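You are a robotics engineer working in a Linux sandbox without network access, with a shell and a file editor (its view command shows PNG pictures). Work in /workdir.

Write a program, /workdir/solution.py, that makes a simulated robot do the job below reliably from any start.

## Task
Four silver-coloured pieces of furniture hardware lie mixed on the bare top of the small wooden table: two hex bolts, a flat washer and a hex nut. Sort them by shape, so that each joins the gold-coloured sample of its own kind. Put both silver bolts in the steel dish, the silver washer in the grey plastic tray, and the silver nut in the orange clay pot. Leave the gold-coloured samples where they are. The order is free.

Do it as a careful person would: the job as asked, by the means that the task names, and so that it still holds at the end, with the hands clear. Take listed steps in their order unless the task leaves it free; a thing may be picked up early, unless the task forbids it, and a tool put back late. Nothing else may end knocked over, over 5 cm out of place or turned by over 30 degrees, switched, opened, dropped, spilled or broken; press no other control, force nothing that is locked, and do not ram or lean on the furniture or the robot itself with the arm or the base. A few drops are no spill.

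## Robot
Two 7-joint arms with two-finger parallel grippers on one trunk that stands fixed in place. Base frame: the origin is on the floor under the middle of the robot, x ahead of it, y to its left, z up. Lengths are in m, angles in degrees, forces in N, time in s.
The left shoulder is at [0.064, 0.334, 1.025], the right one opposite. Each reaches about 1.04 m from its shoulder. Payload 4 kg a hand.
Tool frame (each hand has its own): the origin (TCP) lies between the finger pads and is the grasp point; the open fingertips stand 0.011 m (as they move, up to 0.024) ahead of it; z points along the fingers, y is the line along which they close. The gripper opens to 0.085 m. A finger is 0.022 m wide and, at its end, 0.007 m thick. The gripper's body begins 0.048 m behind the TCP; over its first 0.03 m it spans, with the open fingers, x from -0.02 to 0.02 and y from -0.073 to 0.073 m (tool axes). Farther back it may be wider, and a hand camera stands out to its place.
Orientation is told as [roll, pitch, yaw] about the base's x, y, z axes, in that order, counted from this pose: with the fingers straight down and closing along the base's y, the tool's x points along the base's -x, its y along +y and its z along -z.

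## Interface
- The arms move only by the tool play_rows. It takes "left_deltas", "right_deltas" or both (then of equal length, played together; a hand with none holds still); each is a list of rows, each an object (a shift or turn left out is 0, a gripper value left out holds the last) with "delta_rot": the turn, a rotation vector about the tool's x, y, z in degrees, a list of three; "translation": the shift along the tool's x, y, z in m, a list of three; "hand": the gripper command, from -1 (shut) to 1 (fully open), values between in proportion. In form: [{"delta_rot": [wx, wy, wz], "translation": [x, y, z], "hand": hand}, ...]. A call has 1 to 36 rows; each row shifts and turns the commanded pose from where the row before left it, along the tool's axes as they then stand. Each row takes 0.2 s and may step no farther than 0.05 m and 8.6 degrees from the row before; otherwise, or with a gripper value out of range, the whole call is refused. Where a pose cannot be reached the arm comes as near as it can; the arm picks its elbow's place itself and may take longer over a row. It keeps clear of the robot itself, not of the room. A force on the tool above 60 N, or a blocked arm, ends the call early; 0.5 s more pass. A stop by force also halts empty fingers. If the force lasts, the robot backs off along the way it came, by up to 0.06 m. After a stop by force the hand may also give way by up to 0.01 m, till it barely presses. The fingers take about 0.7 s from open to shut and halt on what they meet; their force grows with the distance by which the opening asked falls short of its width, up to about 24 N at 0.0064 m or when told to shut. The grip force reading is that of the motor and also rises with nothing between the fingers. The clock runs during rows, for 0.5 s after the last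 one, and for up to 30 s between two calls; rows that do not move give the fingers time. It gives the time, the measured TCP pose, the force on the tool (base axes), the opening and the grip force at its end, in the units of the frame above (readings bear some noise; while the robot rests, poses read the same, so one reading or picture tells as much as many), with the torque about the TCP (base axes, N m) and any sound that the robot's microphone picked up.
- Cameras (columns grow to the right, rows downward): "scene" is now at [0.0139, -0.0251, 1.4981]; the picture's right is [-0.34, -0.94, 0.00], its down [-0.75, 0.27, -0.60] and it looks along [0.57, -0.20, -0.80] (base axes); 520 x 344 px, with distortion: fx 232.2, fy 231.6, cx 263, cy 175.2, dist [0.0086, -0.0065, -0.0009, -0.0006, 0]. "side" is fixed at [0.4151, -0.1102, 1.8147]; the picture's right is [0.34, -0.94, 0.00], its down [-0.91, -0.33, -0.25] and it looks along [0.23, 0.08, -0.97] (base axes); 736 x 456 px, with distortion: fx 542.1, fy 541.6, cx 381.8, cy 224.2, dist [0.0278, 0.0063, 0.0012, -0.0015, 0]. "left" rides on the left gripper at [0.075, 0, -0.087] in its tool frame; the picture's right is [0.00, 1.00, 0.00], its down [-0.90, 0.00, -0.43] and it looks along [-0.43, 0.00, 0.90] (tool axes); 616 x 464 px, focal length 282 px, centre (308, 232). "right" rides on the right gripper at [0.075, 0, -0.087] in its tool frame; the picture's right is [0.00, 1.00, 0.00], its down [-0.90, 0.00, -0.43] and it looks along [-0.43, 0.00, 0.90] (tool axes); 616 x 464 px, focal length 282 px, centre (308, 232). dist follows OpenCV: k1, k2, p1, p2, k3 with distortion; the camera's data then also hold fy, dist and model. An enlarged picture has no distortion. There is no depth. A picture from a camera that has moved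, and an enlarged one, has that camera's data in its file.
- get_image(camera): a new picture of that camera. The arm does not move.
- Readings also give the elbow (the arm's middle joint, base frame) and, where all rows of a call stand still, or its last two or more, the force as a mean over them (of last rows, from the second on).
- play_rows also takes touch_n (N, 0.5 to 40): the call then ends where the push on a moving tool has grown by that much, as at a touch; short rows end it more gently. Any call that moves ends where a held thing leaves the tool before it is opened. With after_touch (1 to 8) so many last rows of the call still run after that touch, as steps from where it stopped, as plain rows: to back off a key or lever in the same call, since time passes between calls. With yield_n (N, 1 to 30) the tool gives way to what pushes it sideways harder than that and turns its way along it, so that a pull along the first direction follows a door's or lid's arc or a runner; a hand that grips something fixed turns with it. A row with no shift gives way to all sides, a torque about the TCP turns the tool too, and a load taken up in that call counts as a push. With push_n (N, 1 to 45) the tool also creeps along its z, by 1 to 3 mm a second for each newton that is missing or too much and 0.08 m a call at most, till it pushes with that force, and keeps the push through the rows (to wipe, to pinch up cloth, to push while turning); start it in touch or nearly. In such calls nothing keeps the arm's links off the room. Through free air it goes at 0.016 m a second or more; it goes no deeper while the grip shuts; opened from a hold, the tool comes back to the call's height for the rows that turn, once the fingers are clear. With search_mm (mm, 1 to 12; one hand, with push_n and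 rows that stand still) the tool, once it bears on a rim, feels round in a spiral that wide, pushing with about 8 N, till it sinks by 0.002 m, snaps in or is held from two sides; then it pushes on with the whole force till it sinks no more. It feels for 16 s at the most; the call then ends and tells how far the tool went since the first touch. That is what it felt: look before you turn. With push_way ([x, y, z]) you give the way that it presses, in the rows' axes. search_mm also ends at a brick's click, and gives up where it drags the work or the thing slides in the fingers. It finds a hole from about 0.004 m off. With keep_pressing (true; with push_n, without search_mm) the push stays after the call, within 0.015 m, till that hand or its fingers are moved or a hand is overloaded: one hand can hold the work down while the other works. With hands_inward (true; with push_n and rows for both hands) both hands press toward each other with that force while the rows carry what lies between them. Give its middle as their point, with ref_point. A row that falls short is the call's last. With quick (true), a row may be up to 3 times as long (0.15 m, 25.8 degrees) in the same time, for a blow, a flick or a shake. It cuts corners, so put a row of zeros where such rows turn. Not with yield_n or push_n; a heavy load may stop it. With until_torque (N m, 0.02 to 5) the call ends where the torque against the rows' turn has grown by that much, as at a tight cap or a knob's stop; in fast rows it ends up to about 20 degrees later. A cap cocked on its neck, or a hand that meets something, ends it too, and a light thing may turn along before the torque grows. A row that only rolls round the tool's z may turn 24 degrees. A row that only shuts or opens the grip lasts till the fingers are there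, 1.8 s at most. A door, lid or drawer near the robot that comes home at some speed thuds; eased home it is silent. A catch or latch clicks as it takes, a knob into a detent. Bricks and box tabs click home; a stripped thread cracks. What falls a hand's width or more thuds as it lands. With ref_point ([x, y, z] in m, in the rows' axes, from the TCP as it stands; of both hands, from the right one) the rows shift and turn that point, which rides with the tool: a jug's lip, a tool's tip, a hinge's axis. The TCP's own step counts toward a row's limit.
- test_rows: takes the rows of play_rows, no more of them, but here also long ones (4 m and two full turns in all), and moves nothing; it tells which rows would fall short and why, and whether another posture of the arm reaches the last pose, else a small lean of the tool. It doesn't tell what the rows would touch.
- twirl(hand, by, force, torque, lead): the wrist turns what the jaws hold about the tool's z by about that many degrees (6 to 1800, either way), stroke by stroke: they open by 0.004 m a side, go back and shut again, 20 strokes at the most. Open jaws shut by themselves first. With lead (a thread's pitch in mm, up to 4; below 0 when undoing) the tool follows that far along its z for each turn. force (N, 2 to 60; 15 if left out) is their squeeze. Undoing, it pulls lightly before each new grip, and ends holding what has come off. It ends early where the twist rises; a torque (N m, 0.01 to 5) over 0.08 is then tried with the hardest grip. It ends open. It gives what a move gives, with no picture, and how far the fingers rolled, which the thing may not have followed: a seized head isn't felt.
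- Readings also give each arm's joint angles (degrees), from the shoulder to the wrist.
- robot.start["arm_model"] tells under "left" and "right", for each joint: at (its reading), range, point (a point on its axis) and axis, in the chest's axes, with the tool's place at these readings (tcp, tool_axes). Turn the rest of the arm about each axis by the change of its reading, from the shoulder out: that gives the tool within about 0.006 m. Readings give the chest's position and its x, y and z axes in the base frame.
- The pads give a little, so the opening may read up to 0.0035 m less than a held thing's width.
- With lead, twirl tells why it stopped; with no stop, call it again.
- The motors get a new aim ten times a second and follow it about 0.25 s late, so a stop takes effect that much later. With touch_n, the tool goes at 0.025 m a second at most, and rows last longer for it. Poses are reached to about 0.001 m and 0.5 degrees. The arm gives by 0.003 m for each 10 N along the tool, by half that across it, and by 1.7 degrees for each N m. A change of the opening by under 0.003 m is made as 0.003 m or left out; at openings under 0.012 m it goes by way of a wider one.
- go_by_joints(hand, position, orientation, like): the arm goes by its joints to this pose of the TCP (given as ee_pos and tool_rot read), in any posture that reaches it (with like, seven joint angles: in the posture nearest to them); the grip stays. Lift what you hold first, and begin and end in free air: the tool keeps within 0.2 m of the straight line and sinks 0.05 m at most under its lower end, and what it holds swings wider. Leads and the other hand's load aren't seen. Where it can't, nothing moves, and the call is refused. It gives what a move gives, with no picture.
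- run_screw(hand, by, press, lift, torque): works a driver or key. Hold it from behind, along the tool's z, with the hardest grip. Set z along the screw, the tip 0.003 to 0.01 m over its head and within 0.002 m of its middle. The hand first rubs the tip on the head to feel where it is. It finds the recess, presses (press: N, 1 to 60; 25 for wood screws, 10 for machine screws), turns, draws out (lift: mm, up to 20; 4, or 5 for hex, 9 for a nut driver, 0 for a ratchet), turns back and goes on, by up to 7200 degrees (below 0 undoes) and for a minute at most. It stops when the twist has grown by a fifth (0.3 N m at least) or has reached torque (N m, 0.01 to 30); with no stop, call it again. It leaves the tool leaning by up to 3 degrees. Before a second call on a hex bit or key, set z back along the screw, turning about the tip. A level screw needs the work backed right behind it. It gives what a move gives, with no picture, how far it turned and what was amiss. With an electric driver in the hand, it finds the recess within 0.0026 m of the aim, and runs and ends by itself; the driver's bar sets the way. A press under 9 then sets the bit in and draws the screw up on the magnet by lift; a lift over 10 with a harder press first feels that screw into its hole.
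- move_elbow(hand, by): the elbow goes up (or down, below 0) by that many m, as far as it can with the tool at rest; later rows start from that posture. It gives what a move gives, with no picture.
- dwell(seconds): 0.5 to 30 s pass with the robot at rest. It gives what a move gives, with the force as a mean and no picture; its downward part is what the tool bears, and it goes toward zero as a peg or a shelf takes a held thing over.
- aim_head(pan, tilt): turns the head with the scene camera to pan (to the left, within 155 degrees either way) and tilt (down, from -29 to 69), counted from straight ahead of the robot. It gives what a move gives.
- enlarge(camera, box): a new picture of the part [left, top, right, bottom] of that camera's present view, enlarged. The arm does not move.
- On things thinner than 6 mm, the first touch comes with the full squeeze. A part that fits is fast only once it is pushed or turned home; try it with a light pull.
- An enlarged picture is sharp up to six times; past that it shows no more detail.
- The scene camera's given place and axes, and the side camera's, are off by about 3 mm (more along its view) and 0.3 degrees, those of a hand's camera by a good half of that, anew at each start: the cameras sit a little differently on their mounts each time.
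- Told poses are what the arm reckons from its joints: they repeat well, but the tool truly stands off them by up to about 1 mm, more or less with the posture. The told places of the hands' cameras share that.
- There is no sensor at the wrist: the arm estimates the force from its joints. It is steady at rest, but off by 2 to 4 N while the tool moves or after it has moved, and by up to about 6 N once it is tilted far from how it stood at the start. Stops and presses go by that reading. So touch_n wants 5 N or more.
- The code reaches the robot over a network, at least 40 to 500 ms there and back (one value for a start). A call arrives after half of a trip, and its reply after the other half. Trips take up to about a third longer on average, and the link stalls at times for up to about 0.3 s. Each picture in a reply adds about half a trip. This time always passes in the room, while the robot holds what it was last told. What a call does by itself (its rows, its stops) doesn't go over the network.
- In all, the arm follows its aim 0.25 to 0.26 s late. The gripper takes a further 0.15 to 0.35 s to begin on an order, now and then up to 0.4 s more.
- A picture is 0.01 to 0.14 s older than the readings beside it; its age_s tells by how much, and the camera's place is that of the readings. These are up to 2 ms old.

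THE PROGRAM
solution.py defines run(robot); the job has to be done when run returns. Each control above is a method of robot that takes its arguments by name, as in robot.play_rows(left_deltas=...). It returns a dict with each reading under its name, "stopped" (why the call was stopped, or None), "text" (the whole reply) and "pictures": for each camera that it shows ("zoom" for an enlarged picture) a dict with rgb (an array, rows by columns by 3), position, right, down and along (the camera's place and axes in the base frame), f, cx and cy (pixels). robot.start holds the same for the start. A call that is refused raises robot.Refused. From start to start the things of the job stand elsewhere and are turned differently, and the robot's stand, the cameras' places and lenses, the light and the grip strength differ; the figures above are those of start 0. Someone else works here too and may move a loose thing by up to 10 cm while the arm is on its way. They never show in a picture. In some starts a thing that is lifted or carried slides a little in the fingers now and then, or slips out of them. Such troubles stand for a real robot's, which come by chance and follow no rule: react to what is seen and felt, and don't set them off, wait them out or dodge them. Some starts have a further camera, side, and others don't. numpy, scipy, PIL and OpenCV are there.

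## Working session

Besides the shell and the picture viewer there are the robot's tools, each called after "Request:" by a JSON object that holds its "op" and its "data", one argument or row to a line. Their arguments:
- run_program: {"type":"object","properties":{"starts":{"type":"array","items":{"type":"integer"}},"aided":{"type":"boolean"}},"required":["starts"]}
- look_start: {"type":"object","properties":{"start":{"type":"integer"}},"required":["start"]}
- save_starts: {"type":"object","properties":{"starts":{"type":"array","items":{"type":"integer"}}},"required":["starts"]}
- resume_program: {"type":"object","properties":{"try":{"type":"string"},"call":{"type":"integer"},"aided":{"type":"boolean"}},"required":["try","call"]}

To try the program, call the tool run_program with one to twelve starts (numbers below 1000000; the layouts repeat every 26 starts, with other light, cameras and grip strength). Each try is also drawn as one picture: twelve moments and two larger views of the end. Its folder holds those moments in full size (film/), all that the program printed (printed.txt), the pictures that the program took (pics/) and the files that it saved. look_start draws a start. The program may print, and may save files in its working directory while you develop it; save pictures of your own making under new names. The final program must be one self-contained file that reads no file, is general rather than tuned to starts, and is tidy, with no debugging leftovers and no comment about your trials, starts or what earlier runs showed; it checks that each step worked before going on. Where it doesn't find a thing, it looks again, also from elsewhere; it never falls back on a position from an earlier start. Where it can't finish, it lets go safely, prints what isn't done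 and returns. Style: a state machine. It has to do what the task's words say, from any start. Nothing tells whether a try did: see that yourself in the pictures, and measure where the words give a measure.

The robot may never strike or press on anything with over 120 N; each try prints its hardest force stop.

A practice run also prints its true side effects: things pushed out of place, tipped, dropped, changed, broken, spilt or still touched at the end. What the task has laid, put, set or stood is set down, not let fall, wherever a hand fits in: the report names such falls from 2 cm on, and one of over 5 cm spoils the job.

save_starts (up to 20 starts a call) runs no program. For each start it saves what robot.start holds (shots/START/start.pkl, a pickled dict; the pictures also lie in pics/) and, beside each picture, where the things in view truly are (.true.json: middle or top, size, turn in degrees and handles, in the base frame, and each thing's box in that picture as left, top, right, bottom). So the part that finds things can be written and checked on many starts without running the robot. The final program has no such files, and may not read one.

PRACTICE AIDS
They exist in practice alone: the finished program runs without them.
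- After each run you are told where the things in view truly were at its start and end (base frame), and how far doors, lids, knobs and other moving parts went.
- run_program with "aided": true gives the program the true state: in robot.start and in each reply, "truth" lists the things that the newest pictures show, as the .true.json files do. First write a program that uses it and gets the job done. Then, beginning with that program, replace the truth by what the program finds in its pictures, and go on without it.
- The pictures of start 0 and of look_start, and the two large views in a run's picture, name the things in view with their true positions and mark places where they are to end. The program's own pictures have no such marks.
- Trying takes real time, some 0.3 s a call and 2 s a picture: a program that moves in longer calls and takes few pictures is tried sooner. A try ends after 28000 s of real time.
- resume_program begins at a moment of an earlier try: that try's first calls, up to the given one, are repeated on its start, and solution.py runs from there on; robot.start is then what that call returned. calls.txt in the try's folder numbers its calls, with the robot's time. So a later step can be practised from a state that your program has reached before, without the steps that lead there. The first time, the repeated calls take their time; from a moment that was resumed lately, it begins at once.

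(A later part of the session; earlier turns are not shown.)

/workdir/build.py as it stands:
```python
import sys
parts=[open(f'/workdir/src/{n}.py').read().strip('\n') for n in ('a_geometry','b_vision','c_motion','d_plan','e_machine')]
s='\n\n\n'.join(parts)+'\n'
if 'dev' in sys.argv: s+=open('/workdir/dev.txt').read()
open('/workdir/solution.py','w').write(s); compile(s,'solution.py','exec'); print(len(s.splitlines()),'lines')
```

Request:
{"op": "run_program", "data": {
  "starts": [17,15,22,21,9,12],
  "aided": true
}}

```text
start 17: the program ran to its end; ended at 139 s after 64 calls; force stops 0; side effects: none; picture: runs/019_start17/film.png
truly, at the start (base frame, m): hex bolt middle [0.629, 0.166, 0.81], turned -43.0 degrees; steel parts dish middle [0.834, -0.03, 0.816], turned -90.0 degrees; hex bolt middle [0.691, -0.189, 0.808], turned -178.0 degrees; flat washer middle [0.6, -0.127, 0.801], turned 36.0 degrees; mini paint tray middle [0.864, -0.24, 0.817], turned -90.0 degrees; hex nut middle [0.623, -0.003, 0.806], turned 169.0 degrees; clay pot middle [0.834, 0.11, 0.839], turned -90.0 degrees; furnace service switch middle [0.262, 0.315, 0.865], turned to 25.0 degrees (shut -25.0, open 25.0); furnace mode dial middle [0.3, 0.46, 0.86], turned to 0.0 degrees (shut 0.0, open 120.0)
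truly, at the end (base frame, m): hex bolt middle [0.629, 0.166, 0.81], turned -43.0 degrees; steel parts dish middle [0.834, -0.03, 0.816], turned -90.0 degrees; hex bolt middle [0.691, -0.189, 0.808], turned -178.0 degrees; flat washer middle [0.603, -0.123, 0.801], turned 27.0 degrees; mini paint tray middle [0.864, -0.24, 0.817], turned -90.0 degrees; hex nut middle [0.622, -0.003, 0.806], turned 169.0 degrees; clay pot middle [0.834, 0.11, 0.839], turned -90.0 degrees; gas alarm test key middle [0.962, -0.08, 1.23], slid to -0.0 (shut 0.0, open 0.004)
truly, parts that move: furnace service switch turns from -25 (shut) to 25 (open) degrees: 25 at the start, 25 to 25 on the way, 25 at the end; furnace mode dial turns from 0 (shut) to 120 (open) degrees: 0 at the start, 0 to 0 on the way, 0 at the end; gas alarm test key slides from 0 (shut) to 4 (open) mm: -0 at the start, -0 to -0 on the way, -0 at the end
washer tilt 0 held 23.5 s F 1.7 [40.  40.  39.7 26.5] stopped in row 14 (right hand): the held thing left the tool; the comm
nut tilt 35 held 1.6 s F 23.2 [24.3  0. ] stopped in row 1 (right hand): the held thing left the tool; the comma
washer tilt 0 held 11.3 s F 14.9 [40.  38.3  0. ] stopped in row 1 (right hand): the held thing left the tool; the comma

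start 15: the program ran to its end; ended at 161 s after 65 calls; force stops 0; side effects: washer was pushed out of place; flat washer was let fall 3 cm into its place; picture: runs/019_start15/film.png
truly, at the start (base frame, m): hex bolt middle [0.567, 0.138, 0.81], turned 142.0 degrees; steel parts dish middle [0.67, -0.03, 0.816], turned -90.0 degrees; hex bolt middle [0.544, 0.023, 0.808], turned 58.0 degrees; flat washer middle [0.569, -0.167, 0.801], turned -88.0 degrees; mini paint tray middle [0.7, -0.24, 0.817], turned -90.0 degrees; hex nut middle [0.549, -0.242, 0.806], turned 64.0 degrees; clay pot middle [0.67, 0.11, 0.839], turned -90.0 degrees; furnace service switch middle [0.262, 0.315, 0.865], turned to 25.0 degrees (shut -25.0, open 25.0); hex nut middle [0.67, 0.11, 0.811], turned -90.0 degrees; hex bolt middle [0.67, -0.03, 0.814], turned -90.0 degrees; flat washer middle [0.74, -0.24, 0.804], turned -90.0 degrees; furnace mode dial middle [0.3, 0.46, 0.86], turned to 0.0 degrees (shut 0.0, open 120.0)
truly, at the end (base frame, m): hex bolt middle [0.567, 0.138, 0.81], turned 142.0 degrees; steel parts dish middle [0.67, -0.03, 0.816], turned -90.0 degrees; hex bolt middle [0.544, 0.023, 0.808], turned 58.0 degrees; flat washer middle [0.578, -0.163, 0.801], turned -79.0 degrees; mini paint tray middle [0.691, -0.262, 0.817], turned -88.0 degrees; hex nut middle [0.549, -0.24, 0.806], turned 66.0 degrees; clay pot middle [0.67, 0.11, 0.839], turned -90.0 degrees; gas alarm test key middle [0.962, -0.08, 1.23], slid to -0.0 (shut 0.0, open 0.004); hex bolt middle [0.67, -0.03, 0.814], turned -90.0 degrees
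truly, parts that move: furnace service switch turns from -25 (shut) to 25 (open) degrees: 25 at the start, 25 to 25 on the way, 25 at the end; furnace mode dial turns from 0 (shut) to 120 (open) degrees: 0 at the start, 0 to 0 on the way, 0 at the end; gas alarm test key slides from 0 (shut) to 4 (open) mm: -0 at the start, -0 to -0 on the way, -0 at the end
washer tilt 0 held 19.6 s F 0.0 [38.1 38.1 27.4] stopped in row 36 (right hand): the held thing left the tool; the comm
nut tilt 20 held 15.5 s F 20.3 [24.1 24.1  0. ] stopped in row 19 (right hand): the held thing left the tool; the comm
washer tilt 0 held 19.2 s F 1.9 [38.1 38.1 17. ] stopped in row 36 (right hand): the held thing left the tool; the comm

start 22: the program ran to its end; ended at 271 s after 98 calls; force stops 0; side effects: none; picture: runs/019_start22/film.png
truly, at the start (base frame, m): hex bolt middle [0.562, -0.007, 0.81], turned -169.0 degrees; steel parts dish middle [0.78, -0.096, 0.816], turned -90.0 degrees; hex bolt middle [0.576, -0.346, 0.808], turned -29.0 degrees; flat washer middle [0.565, 0.128, 0.801], turned 160.0 degrees; mini paint tray middle [0.81, -0.306, 0.817], turned -90.0 degrees; hex nut middle [0.611, -0.111, 0.806], turned -41.0 degrees; clay pot middle [0.78, 0.044, 0.839], turned -90.0 degrees; furnace service switch middle [0.262, 0.315, 0.865], turned to 25.0 degrees (shut -25.0, open 25.0)
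truly, at the end (base frame, m): hex bolt middle [0.562, -0.007, 0.81], turned -169.0 degrees; steel parts dish middle [0.78, -0.096, 0.816], turned -90.0 degrees; hex bolt middle [0.576, -0.346, 0.808], turned -29.0 degrees; flat washer middle [0.563, 0.121, 0.801], turned 159.0 degrees; mini paint tray middle [0.81, -0.306, 0.817], turned -90.0 degrees; hex nut middle [0.612, -0.113, 0.806], turned -42.0 degrees; clay pot middle [0.78, 0.044, 0.839], turned -90.0 degrees; gas alarm test key middle [0.962, -0.08, 1.23], slid to -0.0 (shut 0.0, open 0.004); hex bolt middle [0.78, -0.096, 0.814], turned -90.0 degrees
truly, parts that move: furnace service switch turns from -25 (shut) to 25 (open) degrees: 25 at the start, 25 to 25 on the way, 25 at the end; gas alarm test key slides from 0 (shut) to 4 (open) mm: -0 at the start, -0 to -0 on the way, -0 at the end; furnace mode dial turns from 0 (shut) to 120 (open) degrees: 0 at the start, 0 to 0 on the way, 0 at the end
washer tilt 0 held 43.6 s F 22.7 [39.7 39.7 39.7 39.7 39.7] kept
nut tilt 20 held 43.3 s F 22.8 [24.5 24.5 24.5 24.5 24.5] kept
washer tilt 0 held 43.3 s F 22.5 [39.7 39.7 39.7 39.7 39.7] kept

start 21: the program ran to its end; ended at 169 s after 70 calls; force stops 0; side effects: none; picture: runs/019_start21/film.png
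truly, at the start (base frame, m): hex bolt middle [0.356, 0.246, 0.81], turned 143.0 degrees; steel parts dish middle [0.53, 0.187, 0.816], turned -90.0 degrees; hex bolt middle [0.29, 0.25, 0.808], turned -37.0 degrees; flat washer middle [0.285, -0.002, 0.801], turned 23.0 degrees; mini paint tray middle [0.56, -0.023, 0.817], turned -90.0 degrees; hex nut middle [0.381, -0.07, 0.806], turned -118.0 degrees; clay pot middle [0.53, 0.327, 0.839], turned -90.0 degrees; gas alarm test key middle [0.712, 0.17, 1.23], slid to -0.0 (shut 0.0, open 0.004); flat washer middle [0.6, -0.023, 0.804], turned -90.0 degrees; hex nut middle [0.53, 0.327, 0.811], turned -90.0 degrees; hex bolt middle [0.53, 0.187, 0.814], turned -90.0 degrees
truly, at the end (base frame, m): hex bolt middle [0.356, 0.246, 0.81], turned 143.0 degrees; steel parts dish middle [0.53, 0.187, 0.816], turned -90.0 degrees; hex bolt middle [0.29, 0.25, 0.808], turned -37.0 degrees; flat washer middle [0.294, -0.079, 0.801], turned 27.0 degrees; mini paint tray middle [0.56, -0.023, 0.817], turned -90.0 degrees; hex nut middle [0.381, -0.069, 0.806], turned -117.0 degrees; clay pot middle [0.53, 0.327, 0.839], turned -90.0 degrees; gas alarm test key middle [0.712, 0.17, 1.23], slid to -0.0 (shut 0.0, open 0.004)
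truly, parts that move: gas alarm test key slides from 0 (shut) to 4 (open) mm: -0 at the start, -0 to -0 on the way, -0 at the end
washer the washer is not where it was
nut tilt 21 held 38.0 s F 29.5 [24.4 24.4 24.4 24.4 24.4] kept
washer tilt 0 held 38.1 s F 29.1 [39.6 39.6 39.6 39.6 39.6] kept

start 9: the program ran to its end; ended at 171 s after 74 calls; force stops 0; side effects: none; picture: runs/019_start9/film.png
truly, at the start (base frame, m): hex bolt middle [0.569, 0.18, 0.81], turned -164.0 degrees; steel parts dish middle [0.676, -0.03, 0.816], turned -90.0 degrees; hex bolt middle [0.516, -0.294, 0.808], turned 105.0 degrees; flat washer middle [0.533, -0.051, 0.801], turned 38.0 degrees; mini paint tray middle [0.706, -0.24, 0.817], turned -90.0 degrees; hex nut middle [0.659, -0.344, 0.806], turned -128.0 degrees; clay pot middle [0.676, 0.11, 0.839], turned -90.0 degrees; furnace service switch middle [0.262, 0.315, 0.865], turned to 25.0 degrees (shut -25.0, open 25.0); flat washer middle [0.746, -0.24, 0.804], turned -90.0 degrees
truly, at the end (base frame, m): hex bolt middle [0.569, 0.18, 0.81], turned -164.0 degrees; steel parts dish middle [0.676, -0.03, 0.816], turned -90.0 degrees; hex bolt middle [0.516, -0.294, 0.808], turned 105.0 degrees; flat washer middle [0.558, -0.06, 0.801], turned 38.0 degrees; mini paint tray middle [0.706, -0.24, 0.817], turned -90.0 degrees; hex nut middle [0.659, -0.345, 0.806], turned -129.0 degrees; clay pot middle [0.676, 0.11, 0.839], turned -90.0 degrees; gas alarm test key middle [0.962, -0.08, 1.23], slid to -0.0 (shut 0.0, open 0.004); hex bolt middle [0.676, -0.03, 0.814], turned -90.0 degrees
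truly, parts that move: furnace service switch turns from -25 (shut) to 25 (open) degrees: 25 at the start, 25 to 25 on the way, 25 at the end; gas alarm test key slides from 0 (shut) to 4 (open) mm: -0 at the start, -0 to -0 on the way, -0 at the end
washer tilt 0 held 25.9 s F 0.0 [39.1 38.  38.  27.9] stopped in row 25 (right hand): the held thing left the tool; the comm
nut tilt 15 held 1.8 s F 24.7 [24.3  0. ] stopped in row 1 (right hand): the held thing left the tool; the comma
washer tilt 0 held 27.3 s F 1.1 [39.1 39.1 38.  27.2] stopped in row 33 (right hand): the held thing left the tool; the comm

start 12: the program ran to its end; ended at 144 s after 62 calls; force stops 0; side effects: none; picture: runs/019_start12/film.png
truly, at the start (base frame, m): hex bolt middle [0.401, 0.367, 0.81], turned 178.0 degrees; steel parts dish middle [0.611, 0.27, 0.816], turned -90.0 degrees; hex bolt middle [0.35, 0.147, 0.808], turned 118.0 degrees; flat washer middle [0.369, 0.229, 0.801], turned -24.0 degrees; mini paint tray middle [0.641, 0.06, 0.817], turned -90.0 degrees; hex nut middle [0.468, 0.293, 0.806], turned 2.0 degrees; clay pot middle [0.611, 0.41, 0.839], turned -90.0 degrees; flat washer middle [0.681, 0.06, 0.804], turned -90.0 degrees; hex bolt middle [0.611, 0.27, 0.814], turned -90.0 degrees
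truly, at the end (base frame, m): hex bolt middle [0.401, 0.367, 0.81], turned 178.0 degrees; steel parts dish middle [0.611, 0.27, 0.816], turned -90.0 degrees; hex bolt middle [0.35, 0.147, 0.808], turned 118.0 degrees; flat washer middle [0.387, 0.227, 0.801], turned 3.0 degrees; mini paint tray middle [0.641, 0.06, 0.817], turned -90.0 degrees; hex nut middle [0.468, 0.294, 0.806], turned 19.0 degrees; clay pot middle [0.611, 0.41, 0.839], turned -90.0 degrees
washer tilt 0 held 8.5 s F 8.2 [39.5  0. ] stopped in row 34 (right hand): the held thing left the tool; the comm
nut tilt 31 held 16.9 s F 26.8 [24.9 24.9  0. ] stopped in row 28 (right hand): the held thing left the tool; the comm
washer tilt 0 held 25.1 s F 1.6 [38.9 38.9 38.9 18.8] stopped in row 22 (right hand): the held thing left the tool; the comm
```

```bash
cd /workdir && python3 build.py dev
```

```text
1730 lines
```

Request:
{"op": "run_program", "data": {
  "starts": [23,25,26,27,28,33,37,42,45,55,64,71]
}}

```text
start 23: the program ran to its end; ended at 224 s after 119 calls; force stops 0; side effects: none; picture: runs/020_start23/film.png
truly, at the start (base frame, m): hex bolt middle [0.538, -0.046, 0.81], turned 144.0 degrees; steel parts dish middle [0.78, 0.005, 0.816], turned -90.0 degrees; hex bolt middle [0.669, -0.072, 0.808], turned 153.0 degrees; flat washer middle [0.661, -0.222, 0.801], turned 24.0 degrees; mini paint tray middle [0.81, -0.205, 0.817], turned -90.0 degrees; hex nut middle [0.805, -0.329, 0.806], turned 105.0 degrees; clay pot middle [0.78, 0.145, 0.839], turned -90.0 degrees; furnace service switch middle [0.262, 0.315, 0.865], turned to 25.0 degrees (shut -25.0, open 25.0)
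truly, at the end (base frame, m): hex bolt middle [0.808, 0.002, 0.813], turned 67.0 degrees; steel parts dish middle [0.78, 0.005, 0.816], turned -90.0 degrees; hex bolt middle [0.764, -0.001, 0.811], turned -80.0 degrees; flat washer middle [0.794, -0.203, 0.804], turned -114.0 degrees; mini paint tray middle [0.81, -0.205, 0.817], turned -90.0 degrees; hex nut middle [0.782, 0.141, 0.824], turned 153.0 degrees; clay pot middle [0.78, 0.145, 0.839], turned -91.0 degrees; gas alarm test key middle [0.962, -0.08, 1.23], slid to -0.0 (shut 0.0, open 0.004)
truly, parts that move: furnace service switch turns from -25 (shut) to 25 (open) degrees: 25 at the start, 25 to 25 on the way, 25 at the end; gas alarm test key slides from 0 (shut) to 4 (open) mm: -0 at the start, -0 to -0 on the way, -0 at the end
carry: stopped in row 6 (right hand): the held thing left the tool; the commanded pose is now the measured one
carry: stopped in row 9 (right hand): the held thing left the tool; the commanded pose is now the measured one
A washer is in the tray.
A bolt is in the dish.
A bolt is in the dish.
A nut is in the pot.
Done: all four parts were seen in their vessels.

start 25: the program ran to its end; ended at 246 s after 130 calls; force stops 0; side effects: none; picture: runs/020_start25/film.png
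truly, at the start (base frame, m): hex bolt middle [0.569, 0.12, 0.81], turned 49.0 degrees; steel parts dish middle [0.688, -0.03, 0.816], turned -90.0 degrees; hex bolt middle [0.566, -0.28, 0.808], turned -171.0 degrees; flat washer middle [0.548, -0.114, 0.801], turned -118.0 degrees; mini paint tray middle [0.718, -0.24, 0.817], turned -90.0 degrees; hex nut middle [0.569, -0.222, 0.806], turned 47.0 degrees; clay pot middle [0.688, 0.11, 0.839], turned -90.0 degrees; furnace service switch middle [0.262, 0.315, 0.865], turned to 25.0 degrees (shut -25.0, open 25.0); hex nut middle [0.688, 0.11, 0.811], turned -90.0 degrees; hex bolt middle [0.688, -0.03, 0.814], turned -90.0 degrees; furnace mode dial middle [0.3, 0.46, 0.86], turned to 0.0 degrees (shut 0.0, open 120.0)
truly, at the end (base frame, m): hex bolt middle [0.716, -0.035, 0.813], turned -87.0 degrees; steel parts dish middle [0.688, -0.03, 0.816], turned -90.0 degrees; hex bolt middle [0.672, -0.022, 0.811], turned 83.0 degrees; flat washer middle [0.697, -0.239, 0.804], turned 38.0 degrees; mini paint tray middle [0.718, -0.24, 0.817], turned -90.0 degrees; hex nut middle [0.686, 0.11, 0.824], turned 98.0 degrees; clay pot middle [0.688, 0.11, 0.839], turned -90.0 degrees; gas alarm test key middle [0.962, -0.08, 1.23], slid to -0.0 (shut 0.0, open 0.004); hex bolt middle [0.688, -0.03, 0.814], turned -90.0 degrees
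truly, parts that move: furnace service switch turns from -25 (shut) to 25 (open) degrees: 25 at the start, 25 to 25 on the way, 25 at the end; furnace mode dial turns from 0 (shut) to 120 (open) degrees: 0 at the start, 0 to 0 on the way, 0 at the end; gas alarm test key slides from 0 (shut) to 4 (open) mm: -0 at the start, -0 to -0 on the way, -0 at the end
A bolt is in the dish.
A nut is in the pot.
carry: stopped in row 8 (right hand): the held thing left the tool; the commanded pose is now the measured one
A washer is in the tray.
carry: stopped in row 5 (right hand): the held thing left the tool; the commanded pose is now the measured one
A bolt is in the dish.
Done: all four parts were seen in their vessels.

start 26: the program ran to its end; ended at 174 s after 92 calls; force stops 0; side effects: none; picture: runs/020_start26/film.png
truly, at the start (base frame, m): hex bolt middle [0.61, -0.102, 0.81], turned -129.0 degrees; steel parts dish middle [0.747, -0.03, 0.816], turned -90.0 degrees; hex bolt middle [0.605, -0.347, 0.808], turned 51.0 degrees; flat washer middle [0.562, -0.003, 0.801], turned 48.0 degrees; mini paint tray middle [0.777, -0.24, 0.817], turned -90.0 degrees; hex nut middle [0.634, -0.235, 0.806], turned 110.0 degrees; clay pot middle [0.747, 0.11, 0.839], turned -90.0 degrees; furnace service switch middle [0.262, 0.315, 0.865], turned to 25.0 degrees (shut -25.0, open 25.0); hex nut middle [0.747, 0.11, 0.811], turned -90.0 degrees; hex bolt middle [0.747, -0.03, 0.814], turned -90.0 degrees
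truly, at the end (base frame, m): hex bolt middle [0.77, -0.029, 0.814], turned 88.0 degrees; steel parts dish middle [0.747, -0.03, 0.816], turned -90.0 degrees; hex bolt middle [0.72, -0.027, 0.811], turned 90.0 degrees; flat washer middle [0.758, -0.24, 0.804], turned -110.0 degrees; mini paint tray middle [0.777, -0.24, 0.817], turned -90.0 degrees; hex nut middle [0.746, 0.101, 0.824], turned 125.0 degrees; clay pot middle [0.747, 0.109, 0.839], turned -90.0 degrees; gas alarm test key middle [0.962, -0.08, 1.23], slid to -0.0 (shut 0.0, open 0.004); hex bolt middle [0.747, -0.03, 0.814], turned -90.0 degrees
truly, parts that move: furnace service switch turns from -25 (shut) to 25 (open) degrees: 25 at the start, 25 to 25 on the way, 25 at the end; gas alarm test key slides from 0 (shut) to 4 (open) mm: -0 at the start, -0 to -0 on the way, -0 at the end
A bolt is in the dish.
A nut is in the pot.
A bolt is in the dish.
A washer is in the tray.
Done: all four parts were seen in their vessels.

start 27: the program ran to its end; ended at 191 s after 91 calls; force stops 0; side effects: none; picture: runs/020_start27/film.png
truly, at the start (base frame, m): hex bolt middle [0.53, 0.044, 0.81], turned -107.0 degrees; steel parts dish middle [0.78, -0.057, 0.816], turned -90.0 degrees; hex bolt middle [0.764, -0.36, 0.808], turned 179.0 degrees; flat washer middle [0.666, -0.28, 0.801], turned -5.0 degrees; mini paint tray middle [0.81, -0.267, 0.817], turned -90.0 degrees; hex nut middle [0.651, -0.111, 0.806], turned 46.0 degrees; clay pot middle [0.78, 0.083, 0.839], turned -90.0 degrees; furnace service switch middle [0.262, 0.315, 0.865], turned to 25.0 degrees (shut -25.0, open 25.0); hex nut middle [0.78, 0.083, 0.811], turned -90.0 degrees
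truly, at the end (base frame, m): hex bolt middle [0.759, -0.056, 0.814], turned 96.0 degrees; steel parts dish middle [0.78, -0.057, 0.816], turned -90.0 degrees; hex bolt middle [0.801, -0.054, 0.812], turned 88.0 degrees; flat washer middle [0.789, -0.269, 0.804], turned -129.0 degrees; mini paint tray middle [0.81, -0.267, 0.817], turned -90.0 degrees; hex nut middle [0.782, 0.084, 0.824], turned 47.0 degrees; clay pot middle [0.779, 0.083, 0.839], turned -90.0 degrees; gas alarm test key middle [0.962, -0.08, 1.23], slid to -0.0 (shut 0.0, open 0.004)
truly, parts that move: furnace service switch turns from -25 (shut) to 25 (open) degrees: 25 at the start, 25 to 25 on the way, 25 at the end; gas alarm test key slides from 0 (shut) to 4 (open) mm: -0 at the start, -0 to -0 on the way, -0 at the end
A bolt is in the dish.
A washer is in the tray.
A nut is in the pot.
A bolt is in the dish.
Done: all four parts were seen in their vessels.

start 28: the program ran to its end; ended at 216 s after 105 calls; force stops 0; side effects: none; picture: runs/020_start28/film.png
truly, at the start (base frame, m): hex bolt middle [0.666, 0.018, 0.81], turned 31.0 degrees; steel parts dish middle [0.78, -0.125, 0.816], turned -90.0 degrees; hex bolt middle [0.53, -0.364, 0.808], turned 12.0 degrees; flat washer middle [0.588, -0.233, 0.801], turned 159.0 degrees; mini paint tray middle [0.81, -0.335, 0.817], turned -90.0 degrees; hex nut middle [0.72, -0.242, 0.806], turned -165.0 degrees; clay pot middle [0.78, 0.015, 0.839], turned -90.0 degrees; furnace service switch middle [0.262, 0.265, 0.865], turned to 25.0 degrees (shut -25.0, open 25.0); furnace mode dial middle [0.3, 0.41, 0.86], turned to 0.0 degrees (shut 0.0, open 120.0)
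truly, at the end (base frame, m): hex bolt middle [0.803, -0.126, 0.814], turned -87.0 degrees; steel parts dish middle [0.78, -0.125, 0.816], turned -90.0 degrees; hex bolt middle [0.762, -0.137, 0.812], turned -72.0 degrees; flat washer middle [0.79, -0.334, 0.804], turned 9.0 degrees; mini paint tray middle [0.81, -0.335, 0.817], turned -90.0 degrees; hex nut middle [0.784, 0.018, 0.824], turned -81.0 degrees; clay pot middle [0.779, 0.015, 0.839], turned -90.0 degrees; gas alarm test key middle [0.962, -0.13, 1.23], slid to -0.0 (shut 0.0, open 0.004); hex bolt middle [0.78, -0.125, 0.814], turned -90.0 degrees
truly, parts that move: furnace service switch turns from -25 (shut) to 25 (open) degrees: 25 at the start, 25 to 25 on the way, 25 at the end; furnace mode dial turns from 0 (shut) to 120 (open) degrees: 0 at the start, 0 to 0 on the way, 0 at the end; gas alarm test key slides from 0 (shut) to 4 (open) mm: -0 at the start, -0 to -0 on the way, -0 at the end
take: the bolt is not where it was
inspect: no bolt is where one was seen
A washer is in the tray.
A bolt is in the dish.
A nut is in the pot.
A bolt is in the dish.
Done: all four parts were seen in their vessels.

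start 33: the program ran to its end; ended at 306 s after 149 calls; force stops 0; side effects: none; picture: runs/020_start33/film.png
truly, at the start (base frame, m): hex bolt middle [0.646, 0.044, 0.81], turned 8.0 degrees; steel parts dish middle [0.749, -0.08, 0.816], turned -90.0 degrees; hex bolt middle [0.548, 0.052, 0.808], turned -135.0 degrees; flat washer middle [0.569, -0.157, 0.801], turned 99.0 degrees; mini paint tray middle [0.779, -0.29, 0.817], turned -90.0 degrees; hex nut middle [0.684, -0.191, 0.806], turned -129.0 degrees; clay pot middle [0.749, 0.06, 0.839], turned -90.0 degrees; furnace service switch middle [0.262, 0.265, 0.865], turned to 25.0 degrees (shut -25.0, open 25.0); furnace mode dial middle [0.3, 0.41, 0.86], turned to 0.0 degrees (shut 0.0, open 120.0); hex nut middle [0.749, 0.06, 0.811], turned -90.0 degrees
truly, at the end (base frame, m): hex bolt middle [0.772, -0.081, 0.814], turned -90.0 degrees; steel parts dish middle [0.749, -0.08, 0.816], turned -90.0 degrees; hex bolt middle [0.728, -0.073, 0.812], turned 82.0 degrees; flat washer middle [0.694, -0.251, 0.822], turned -21.0 degrees; mini paint tray middle [0.779, -0.29, 0.817], turned -90.0 degrees; hex nut middle [0.739, 0.065, 0.824], turned 57.0 degrees; clay pot middle [0.747, 0.06, 0.839], turned -91.0 degrees; gas alarm test key middle [0.962, -0.13, 1.23], slid to -0.0 (shut 0.0, open 0.004); hex bolt middle [0.749, -0.08, 0.814], turned -90.0 degrees
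truly, parts that move: furnace service switch turns from -25 (shut) to 25 (open) degrees: 25 at the start, 25 to 25 on the way, 25 at the end; furnace mode dial turns from 0 (shut) to 120 (open) degrees: 0 at the start, 0 to 0 on the way, 0 at the end; gas alarm test key slides from 0 (shut) to 4 (open) mm: -0 at the start, -0 to -0 on the way, -0 at the end
carry: stopped in row 6 (right hand): the held thing left the tool; the commanded pose is now the measured one
carry: stopped in row 6 (right hand): the held thing left the tool; the commanded pose is now the measured one
A bolt is in the dish.
carry: stopped in row 5 (right hand): the held thing left the tool; the commanded pose is now the measured one
A bolt is in the dish.
carry: stopped in row 19 (right hand): the held thing left the tool; the commanded pose is now the measured one
A washer is in the tray.
A nut is in the pot.
Done: all four parts were seen in their vessels.

start 37: the program ran to its end; ended at 245 s after 108 calls; force stops 0; side effects: none; picture: runs/020_start37/film.png
truly, at the start (base frame, m): hex bolt middle [0.57, 0.093, 0.81], turned 176.0 degrees; steel parts dish middle [0.698, -0.08, 0.816], turned -90.0 degrees; hex bolt middle [0.558, -0.399, 0.808], turned -140.0 degrees; flat washer middle [0.564, -0.097, 0.801], turned -110.0 degrees; mini paint tray middle [0.728, -0.29, 0.817], turned -90.0 degrees; hex nut middle [0.565, -0.275, 0.806], turned -50.0 degrees; clay pot middle [0.698, 0.06, 0.839], turned -90.0 degrees; furnace service switch middle [0.262, 0.265, 0.865], turned to 25.0 degrees (shut -25.0, open 25.0); furnace mode dial middle [0.3, 0.41, 0.86], turned to 0.0 degrees (shut 0.0, open 120.0)
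truly, at the end (base frame, m): hex bolt middle [0.724, -0.085, 0.814], turned -95.0 degrees; steel parts dish middle [0.698, -0.08, 0.816], turned -90.0 degrees; hex bolt middle [0.673, -0.078, 0.812], turned 85.0 degrees; flat washer middle [0.709, -0.291, 0.804], turned 82.0 degrees; mini paint tray middle [0.728, -0.29, 0.817], turned -90.0 degrees; hex nut middle [0.696, 0.058, 0.824], turned -25.0 degrees; clay pot middle [0.698, 0.06, 0.839], turned -90.0 degrees; hex bolt middle [0.698, -0.08, 0.814], turned -90.0 degrees
truly, parts that move: furnace service switch turns from -25 (shut) to 25 (open) degrees: 25 at the start, 25 to 25 on the way, 25 at the end; furnace mode dial turns from 0 (shut) to 120 (open) degrees: 0 at the start, 0 to 0 on the way, 0 at the end
A nut is in the pot.
carry: stopped in row 8 (right hand): the held thing left the tool; the commanded pose is now the measured one
A bolt is in the dish.
A washer is in the tray.
A bolt is in the dish.
Done: all four parts were seen in their vessels.

start 42: the program ran to its end; ended at 212 s after 104 calls; force stops 0; side effects: none; picture: runs/020_start42/film.png
truly, at the start (base frame, m): hex bolt middle [0.271, 0.114, 0.81], turned 101.0 degrees; steel parts dish middle [0.53, 0.125, 0.816], turned -90.0 degrees; hex bolt middle [0.359, -0.027, 0.808], turned 15.0 degrees; flat washer middle [0.407, -0.081, 0.801], turned 65.0 degrees; mini paint tray middle [0.56, -0.085, 0.817], turned -90.0 degrees; hex nut middle [0.58, 0.013, 0.806], turned 107.0 degrees; clay pot middle [0.53, 0.265, 0.839], turned -90.0 degrees; gas alarm test key middle [0.712, 0.17, 1.23], slid to -0.0 (shut 0.0, open 0.004); hex nut middle [0.53, 0.265, 0.811], turned -90.0 degrees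; hex bolt middle [0.53, 0.125, 0.814], turned -90.0 degrees; flat washer middle [0.6, -0.085, 0.804], turned -90.0 degrees
truly, at the end (base frame, m): hex bolt middle [0.55, 0.118, 0.814], turned -92.0 degrees; steel parts dish middle [0.53, 0.125, 0.816], turned -90.0 degrees; hex bolt middle [0.504, 0.129, 0.811], turned 87.0 degrees; flat washer middle [0.538, -0.084, 0.804], turned -81.0 degrees; mini paint tray middle [0.56, -0.085, 0.817], turned -90.0 degrees; hex nut middle [0.53, 0.268, 0.824], turned -126.0 degrees; clay pot middle [0.529, 0.265, 0.839], turned -90.0 degrees; gas alarm test key middle [0.712, 0.17, 1.23], slid to -0.0 (shut 0.0, open 0.004); hex bolt middle [0.53, 0.125, 0.814], turned -90.0 degrees
truly, parts that move: gas alarm test key slides from 0 (shut) to 4 (open) mm: -0 at the start, -0 to -0 on the way, -0 at the end
A bolt is in the dish.
A washer is in the tray.
inspect: no nut is where one was seen
A bolt is in the dish.
inspect: no nut is where one was seen
A nut is in the pot.
Done: all four parts were seen in their vessels.

start 45: the program ran to its end; ended at 231 s after 113 calls; force stops 0; side effects: none; picture: runs/020_start45/film.png
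truly, at the start (base frame, m): hex bolt middle [0.543, 0.357, 0.81], turned 76.0 degrees; steel parts dish middle [0.469, 0.22, 0.816], turned -90.0 degrees; hex bolt middle [0.267, 0.131, 0.808], turned -51.0 degrees; flat washer middle [0.457, 0.127, 0.801], turned -92.0 degrees; mini paint tray middle [0.499, 0.01, 0.817], turned -90.0 degrees; hex nut middle [0.43, -0.082, 0.806], turned 108.0 degrees; clay pot middle [0.469, 0.36, 0.839], turned -90.0 degrees; flat washer middle [0.539, 0.01, 0.804], turned -90.0 degrees; hex bolt middle [0.469, 0.22, 0.814], turned -90.0 degrees; gas alarm test key middle [0.712, 0.17, 1.23], slid to -0.0 (shut 0.0, open 0.004); hex nut middle [0.469, 0.36, 0.811], turned -90.0 degrees
truly, at the end (base frame, m): hex bolt middle [0.492, 0.221, 0.814], turned 85.0 degrees; steel parts dish middle [0.469, 0.22, 0.816], turned -90.0 degrees; hex bolt middle [0.451, 0.224, 0.812], turned 88.0 degrees; flat washer middle [0.48, 0.009, 0.804], turned 114.0 degrees; mini paint tray middle [0.499, 0.01, 0.817], turned -90.0 degrees; hex nut middle [0.469, 0.358, 0.824], turned 63.0 degrees; clay pot middle [0.469, 0.36, 0.839], turned -90.0 degrees; gas alarm test key middle [0.712, 0.17, 1.23], slid to -0.0 (shut 0.0, open 0.004); hex bolt middle [0.469, 0.22, 0.814], turned -90.0 degrees
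truly, parts that move: gas alarm test key slides from 0 (shut) to 4 (open) mm: -0 at the start, -0 to -0 on the way, -0 at the end; furnace service switch turns from -25 (shut) to 25 (open) degrees: 25 at the start, 25 to 25 on the way, 25 at the end
A nut is in the pot.
A bolt is in the dish.
A washer is in the tray.
A bolt is in the dish.
Done: all four parts were seen in their vessels.

start 55: the program ran to its end; ended at 178 s after 100 calls; force stops 0; side effects: none; picture: runs/020_start55/film.png
truly, at the start (base frame, m): hex bolt middle [0.703, 0.003, 0.81], turned -177.0 degrees; steel parts dish middle [0.83, -0.06, 0.816], turned -90.0 degrees; hex bolt middle [0.641, -0.235, 0.808], turned 91.0 degrees; flat washer middle [0.806, -0.155, 0.801], turned 40.0 degrees; mini paint tray middle [0.86, -0.27, 0.817], turned -90.0 degrees; hex nut middle [0.634, -0.108, 0.806], turned 149.0 degrees; clay pot middle [0.83, 0.08, 0.839], turned -90.0 degrees; furnace service switch middle [0.312, 0.315, 0.865], turned to 25.0 degrees (shut -25.0, open 25.0); furnace mode dial middle [0.35, 0.46, 0.86], turned to 0.0 degrees (shut 0.0, open 120.0)
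truly, at the end (base frame, m): hex bolt middle [0.855, -0.059, 0.814], turned 83.0 degrees; steel parts dish middle [0.83, -0.06, 0.816], turned -90.0 degrees; hex bolt middle [0.812, -0.055, 0.812], turned 84.0 degrees; flat washer middle [0.84, -0.268, 0.804], turned 11.0 degrees; mini paint tray middle [0.86, -0.27, 0.817], turned -90.0 degrees; hex nut middle [0.829, 0.077, 0.824], turned 147.0 degrees; clay pot middle [0.83, 0.079, 0.839], turned -90.0 degrees; gas alarm test key middle [1.012, -0.08, 1.23], slid to -0.0 (shut 0.0, open 0.004)
truly, parts that move: furnace service switch turns from -25 (shut) to 25 (open) degrees: 25 at the start, 25 to 25 on the way, 25 at the end; furnace mode dial turns from 0 (shut) to 120 (open) degrees: 0 at the start, 0 to 0 on the way, 0 at the end; gas alarm test key slides from 0 (shut) to 4 (open) mm: -0 at the start, -0 to -0 on the way, -0 at the end
A bolt is in the dish.
A nut is in the pot.
A bolt is in the dish.
A washer is in the tray.
Done: all four parts were seen in their vessels.

start 64: the program ran to its end; ended at 192 s after 104 calls; force stops 0; side effects: none; picture: runs/020_start64/film.png
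truly, at the start (base frame, m): hex bolt middle [0.401, 0.367, 0.81], turned 178.0 degrees; steel parts dish middle [0.611, 0.27, 0.816], turned -90.0 degrees; hex bolt middle [0.35, 0.147, 0.808], turned 118.0 degrees; flat washer middle [0.369, 0.229, 0.801], turned -24.0 degrees; mini paint tray middle [0.641, 0.06, 0.817], turned -90.0 degrees; hex nut middle [0.468, 0.293, 0.806], turned 2.0 degrees; clay pot middle [0.611, 0.41, 0.839], turned -90.0 degrees
truly, at the end (base frame, m): hex bolt middle [0.63, 0.267, 0.813], turned -82.0 degrees; steel parts dish middle [0.611, 0.27, 0.816], turned -90.0 degrees; hex bolt middle [0.594, 0.262, 0.812], turned -73.0 degrees; flat washer middle [0.623, 0.061, 0.804], turned 161.0 degrees; mini paint tray middle [0.641, 0.06, 0.817], turned -90.0 degrees; hex nut middle [0.607, 0.411, 0.824], turned 9.0 degrees; clay pot middle [0.612, 0.409, 0.839], turned -91.0 degrees; gas alarm test key middle [0.762, 0.22, 1.23], slid to -0.0 (shut 0.0, open 0.004)
truly, parts that move: gas alarm test key slides from 0 (shut) to 4 (open) mm: -0 at the start, -0 to -0 on the way, -0 at the end
take: the bolt is not where it was
A bolt is in the dish.
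A washer is in the tray.
A nut is in the pot.
A bolt is in the dish.
Done: all four parts were seen in their vessels.

start 71: the program ran to its end; ended at 646 s after 308 calls; force stops 0; side effects: none; picture: runs/020_start71/film.png
truly, at the start (base frame, m): hex bolt middle [0.543, 0.357, 0.81], turned 76.0 degrees; steel parts dish middle [0.469, 0.22, 0.816], turned -90.0 degrees; hex bolt middle [0.267, 0.131, 0.808], turned -51.0 degrees; flat washer middle [0.457, 0.127, 0.801], turned -92.0 degrees; mini paint tray middle [0.499, 0.01, 0.817], turned -90.0 degrees; hex nut middle [0.43, -0.082, 0.806], turned 108.0 degrees; clay pot middle [0.469, 0.36, 0.839], turned -90.0 degrees; hex nut middle [0.469, 0.36, 0.811], turned -90.0 degrees; hex bolt middle [0.469, 0.22, 0.814], turned -90.0 degrees; flat washer middle [0.539, 0.01, 0.804], turned -90.0 degrees; gas alarm test key middle [0.712, 0.17, 1.23], slid to -0.0 (shut 0.0, open 0.004)
truly, at the end (base frame, m): hex bolt middle [0.49, 0.218, 0.814], turned -91.0 degrees; steel parts dish middle [0.469, 0.22, 0.816], turned -90.0 degrees; hex bolt middle [0.449, 0.215, 0.813], turned -92.0 degrees; flat washer middle [0.461, 0.074, 0.819], turned 174.0 degrees; mini paint tray middle [0.499, 0.007, 0.817], turned -89.0 degrees; hex nut middle [0.466, 0.359, 0.824], turned 59.0 degrees; clay pot middle [0.468, 0.36, 0.839], turned -90.0 degrees; gas alarm test key middle [0.712, 0.17, 1.23], slid to -0.0 (shut 0.0, open 0.004); hex bolt middle [0.469, 0.22, 0.814], turned -90.0 degrees; flat washer middle [0.539, 0.008, 0.804], turned -89.0 degrees
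truly, parts that move: gas alarm test key slides from 0 (shut) to 4 (open) mm: -0 at the start, -0 to -0 on the way, -0 at the end; furnace service switch turns from -25 (shut) to 25 (open) degrees: 25 at the start, 25 to 25 on the way, 25 at the end
A nut is in the pot.
A bolt is in the dish.
carry: stopped in row 5 (right hand): the held thing left the tool; the commanded pose is now the measured one
A bolt is in the dish.
carry: stopped in row 15 (right hand): the held thing left the tool; the commanded pose is now the measured one
drag: the fingers did not feel the bolt
inspect: no bolt is where one was seen
confirm: the washer is not to be seen in the tray
inspect: no nut is where one was seen
inspect: no nut is where one was seen
inspect: no nut is where one was seen
inspect: no nut is where one was seen
inspect: no nut is where one was seen
inspect: no nut is where one was seen
inspect: no nut is where one was seen
Not done: 1 washer not seen in the tray.
```

```bash
cd /workdir; cat show.py; grep -n "" runs/020_start71/trace.txt | sed -n '36,90p' | cut -c1-330 | sed 's/table.*tray([^)]*)//' ; grep -n "" runs/020_start33/trace.txt | tail -22 | cut -c1-200 | head -14
```

```text
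import sys,glob,pickle,cv2,numpy as np
from lib import grid
def folder(run):
    r,_,n=str(run).partition('s'); return glob.glob(f'/workdir/runs/{int(r):03d}_start{n or "*"}')[0]
def log(run): return pickle.load(open(folder(run)+'/log.pkl','rb'))
def pic(e): return {**e['picture'],'rgb':cv2.imdecode(e['picture']['rgb'],1)}
if __name__=='__main__':
    ims=[]
    for a in sys.argv[1:]:
        r,idx=a.split(':'); L=log(r)
        for i in map(int,idx.split(',')):
            im=cv2.resize(pic(L[i])['rgb'][...,::-1],(385,290),interpolation=cv2.INTER_AREA); cv2.putText(im,f"{r}:{i} {L[i]['state']}",(4,16),0,.55,(0,255,255),1); ims.append(im)
    cv2.imwrite('/workdir/v/a.png',grid(ims,min(4,len(ims))))
36:take t163 cpu0.0 p31 tip [0.5442 0.1791 0.8017] tilt 0 j3 8 op 0.0096 
37:carry t170 cpu0.2 p31 tip [0.491  0.2176 0.8418] tilt 0 j3 30 op 0.0096 
38:lower t172 cpu0.1 p33 tip [0.4908 0.2172 0.8181] tilt 0 j3 29 op 0.0096 
39:let_go t175 cpu0.1 p33 tip [0.4914 0.2172 0.8622] tilt 0 j3 29 op 0.0164 
40:confirm t184 cpu0.4 p35 tip [0.437  0.1777 0.9393] tilt 15 j3 -13 op 0.0852 dish(0.4672,0.2207,0) bolt(0.4680,0.2209,88,L50) bolt(0.4478,0.2210,267,L53) bolt(0.4890,0.2219,88,L49)
41:inspect t187 cpu0.7 p37 tip [0.4149 0.11   0.8891] tilt 10 j3 -2 op 0.0852 washer(0.4560,0.1245,0) of 1
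42:approach t192 cpu1.9 p37 tip [0.4563 0.1254 0.8344] tilt 0 j3 -12 op 0.0560 angles [230.   0.   0.] skew 0 cost 0.0 sink 0.0000
43:   stop: stopped in row 9 (right hand): the force on the tool changed by as much as was asked; the  F [-0.1  1.3 -0.1]
44:take t201 cpu0.1 p38 tip [0.4569 0.1255 0.799 ] tilt 0 j3 -11 op 0.0380 
45:   stop: stopped in row 15 (right hand): the held thing left the tool; the commanded pose is now th F [-0.7 -0.7  0.3]
46:carry t205 cpu0.1 p38 tip [0.4678 0.0633 0.8424] tilt 0 j3 8 op 0.0283 
47:recover t208 cpu0.1 p38 tip [0.4685 0.0636 0.8649] tilt 0 j3 8 op 0.0127 
48:survey t214 cpu0.4 p39 tip [0.43   0.0951 1.2155] tilt 20 j3 -10 op 0.0852  bolt(0.4646,0.0841,9,L41)
49:inspect t219 cpu0.6 p41 tip [0.4292 0.0475 0.8928] tilt 15 j3 -8 op 0.0852 bolt(0.4638,0.0847,9,L44) of 1
50:approach t224 cpu1.9 p41 tip [0.4705 0.0941 0.8454] tilt 6 j3 -10 op 0.0000 angles [230.   0.   0.] skew -9 cost 0.0 sink 0.0000
51:drag t232 cpu0.0 p42 tip [0.4701 0.0941 0.8015] tilt 6 j3 -10 op 0.0000 [ 0.47   0.094  0.816  0.085 -0.061 -2.191] by [0.035 0.035]
52:recover t235 cpu0.1 p42 tip [0.4706 0.0936 0.8665] tilt 6 j3 -10 op 0.0127 
53:survey t240 cpu0.4 p43 tip [0.4304 0.0945 1.2166] tilt 20 j3 -11 op 0.0852  bolt(0.4638,0.0847,9,L44)
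54:inspect t245 cpu0.7 p45 tip [0.4451 0.0426 0.8966] tilt 14 j3 -12 op 0.0852 bolt(0.4638,0.0847,9,L44) of 0
55:recover t245 cpu0.1 p45 tip [0.4451 0.0426 0.8966] tilt 14 j3 -12 op 0.0852 
56:survey t284 cpu3.2 p53 tip [0.6165 0.3152 0.8769] tilt 30 j3 -1 op 0.0852 
57:confirm t289 cpu0.5 p55 tip [ 0.4558 -0.0222  0.94  ] tilt 15 j3 -2 op 0.0852 tray(0.4974,0.0083,181) washer(0.5378,0.0090,1)
58:recover t289 cpu0.1 p55 tip [ 0.4558 -0.0222  0.94  ] tilt 15 j3 -2 op 0.0852 
59:survey t327 cpu3.3 p63 tip [0.616  0.3142 0.8766] tilt 30 j3 3 op 0.0852  nut(0.4533,0.0932,0)
60:inspect t332 cpu0.6 p65 tip [0.4355 0.051  0.8927] tilt 14 j3 -5 op 0.0852 nut(0.4533,0.0932,0) of 0
61:recover t332 cpu0.1 p65 tip [0.4355 0.051  0.8927] tilt 14 j3 -5 op 0.0852 
62:survey t370 cpu3.3 p73 tip [0.6163 0.3141 0.8764] tilt 30 j3 4 op 0.0852  nut(0.4534,0.0932,0)
63:inspect t375 cpu0.7 p75 tip [0.4665 0.0517 0.8942] tilt 10 j3 -17 op 0.0852 nut(0.4534,0.0932,0) of 0
64:recover t375 cpu0.1 p75 tip [0.4665 0.0517 0.8942] tilt 10 j3 -17 op 0.0852 
65:survey t413 cpu3.4 p83 tip [0.6161 0.3132 0.8772] tilt 30 j3 4 op 0.0852  nut(0.4533,0.0932,0)
66:inspect t418 cpu0.6 p85 tip [0.4558 0.039  0.8884] tilt 18 j3 -16 op 0.0852 nut(0.4533,0.0932,0) of 0
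67:recover t418 cpu0.1 p85 tip [0.4558 0.039  0.8884] tilt 18 j3 -16 op 0.0852 
68:survey t456 cpu3.7 p93 tip [0.6166 0.3143 0.8758] tilt 30 j3 0 op 0.0852  nut(0.4531,0.0931,0)
69:inspect t461 cpu0.7 p95 tip [0.4185 0.0549 0.8899] tilt 15 j3 0 op 0.0852 nut(0.4531,0.0931,0) of 0
70:recover t461 cpu0.1 p95 tip [0.4185 0.0549 0.8899] tilt 15 j3 0 op 0.0852 
71:survey t500 cpu3.5 p103 tip [0.6168 0.3129 0.8773] tilt 30 j3 6 op 0.0852  nut(0.4537,0.0930,0)
72:inspect t505 cpu0.7 p105 tip [0.4183 0.0555 0.8899] tilt 15 j3 7 op 0.0852 nut(0.4537,0.0930,0) of 0
73:recover t505 cpu0.1 p105 tip [0.4183 0.0555 0.8899] tilt 15 j3 7 op 0.0852 
74:survey t546 cpu3.5 p113 tip [0.6163 0.3142 0.8764] tilt 30 j3 13 op 0.0852  nut(0.4532,0.0931,0)
75:inspect t551 cpu0.8 p115 tip [0.419  0.0553 0.8901] tilt 15 j3 14 op 0.0852 nut(0.4532,0.0931,0) of 0
76:recover t551 cpu0.1 p115 tip [0.419  0.0553 0.8901] tilt 15 j3 14 op 0.0852 
77:survey t592 cpu3.9 p123 tip [0.6172 0.3143 0.8765] tilt 30 j3 20 op 0.0852  nut(0.4537,0.0930,0)
78:inspect t598 cpu0.8 p125 tip [0.4179 0.0566 0.8892] tilt 15 j3 21 op 0.0852 nut(0.4537,0.0930,0) of 0
79:recover t598 cpu0.1 p125 tip [0.4179 0.0566 0.8892] tilt 15 j3 21 op 0.0852 
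80:survey t640 cpu3.9 p133 tip [0.6175 0.3141 0.8758] tilt 30 j3 15 op 0.0852 
81:finish t646 cpu0.1 p133 tip [0.4549 0.1244 1.1723] tilt 15 j3 17 op 0.0852 
40:carry t178 cpu0.2 p29 tip [ 0.7731 -0.0848  0.8392] tilt 8 j3 20 op 0.0096 
41:lower t180 cpu0.1 p31 tip [ 0.7734 -0.0843  0.8162] tilt 8 j3 20 op 0.0096 
42:let_go t185 cpu0.1 p31 tip [ 0.7737 -0.0849  0.8618] tilt 9 j3 20 op 0.0171 
43:confirm t189 cpu0.5 p33 tip [ 0.6976 -0.0988  0.9388] tilt 15 j3 1 op 0.0847 dish(0.7476,-0.0816,0) bolt(0.7481,-0.0815,88,L50) bolt(0.7277,-0.0772,267,L53) bolt(0.7716,-0.0798,86,L48)
44:inspect t193 cpu0.6 p35 tip [ 0.5285 -0.1531  0.8892] tilt 10 j3 12 op 0.0847 washer(0.5723,-0.1607,0) of 2
45:approach t199 cpu1.6 p35 tip [ 0.5727 -0.1612  0.8337] tilt 0 j3 -0 op 0.0560 angles [200.   0.   0.] skew 0 cost 0.0 sink 0.0000
46:   stop: stopped in row 8 (right hand): the force on the tool changed by as much as was asked; the  F [-0.1  0.9  1.8]
47:take t207 cpu0.1 p36 tip [ 0.5721 -0.1607  0.7991] tilt 0 j3 -0 op 0.0383 
48:   stop: stopped in row 19 (right hand): the held thing left the tool; the commanded pose is now th F [ 0.   1.6 -0.5]
49:carry t211 cpu0.2 p36 tip [ 0.7131 -0.2595  0.8432] tilt 0 j3 27 op 0.0197 
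50:recover t215 cpu0.1 p36 tip [ 0.7131 -0.2597  0.8644] tilt 0 j3 27 op 0.0128 
51:survey t255 cpu3.8 p44 tip [0.8537 0.0258 0.8753] tilt 31 j3 -6 op 0.0853 table [ 0.745 -0.13 ] pot(0.7480,0.0587,0) dish(0.7476,-0.0816,0) tray(0.7768,-0.2910,180) nut(0.6799,-0.1862,345)
52:confirm t260 cpu0.6 p46 tip [ 0.7235 -0.2961  0.9399] tilt 15 j3 2 op 0.0853 tray(0.7761,-0.2910,180) washer(0.8166,-0.2910,0) washer(0.6995,-0.2590,0)
53:inspect t264 cpu0.7 p48 tip [ 0.6376 -0.1738  0.8932] tilt 10 j3 11 op 0.0853 nut(0.6802,-0.1861,345) of 1
```

```bash
cd /workdir && rm -f v/a.png && python3 show.py 20s71:39,40,41,44,45,53,54,58 20s33:36,44,45,47
```

```text
(no output)
```

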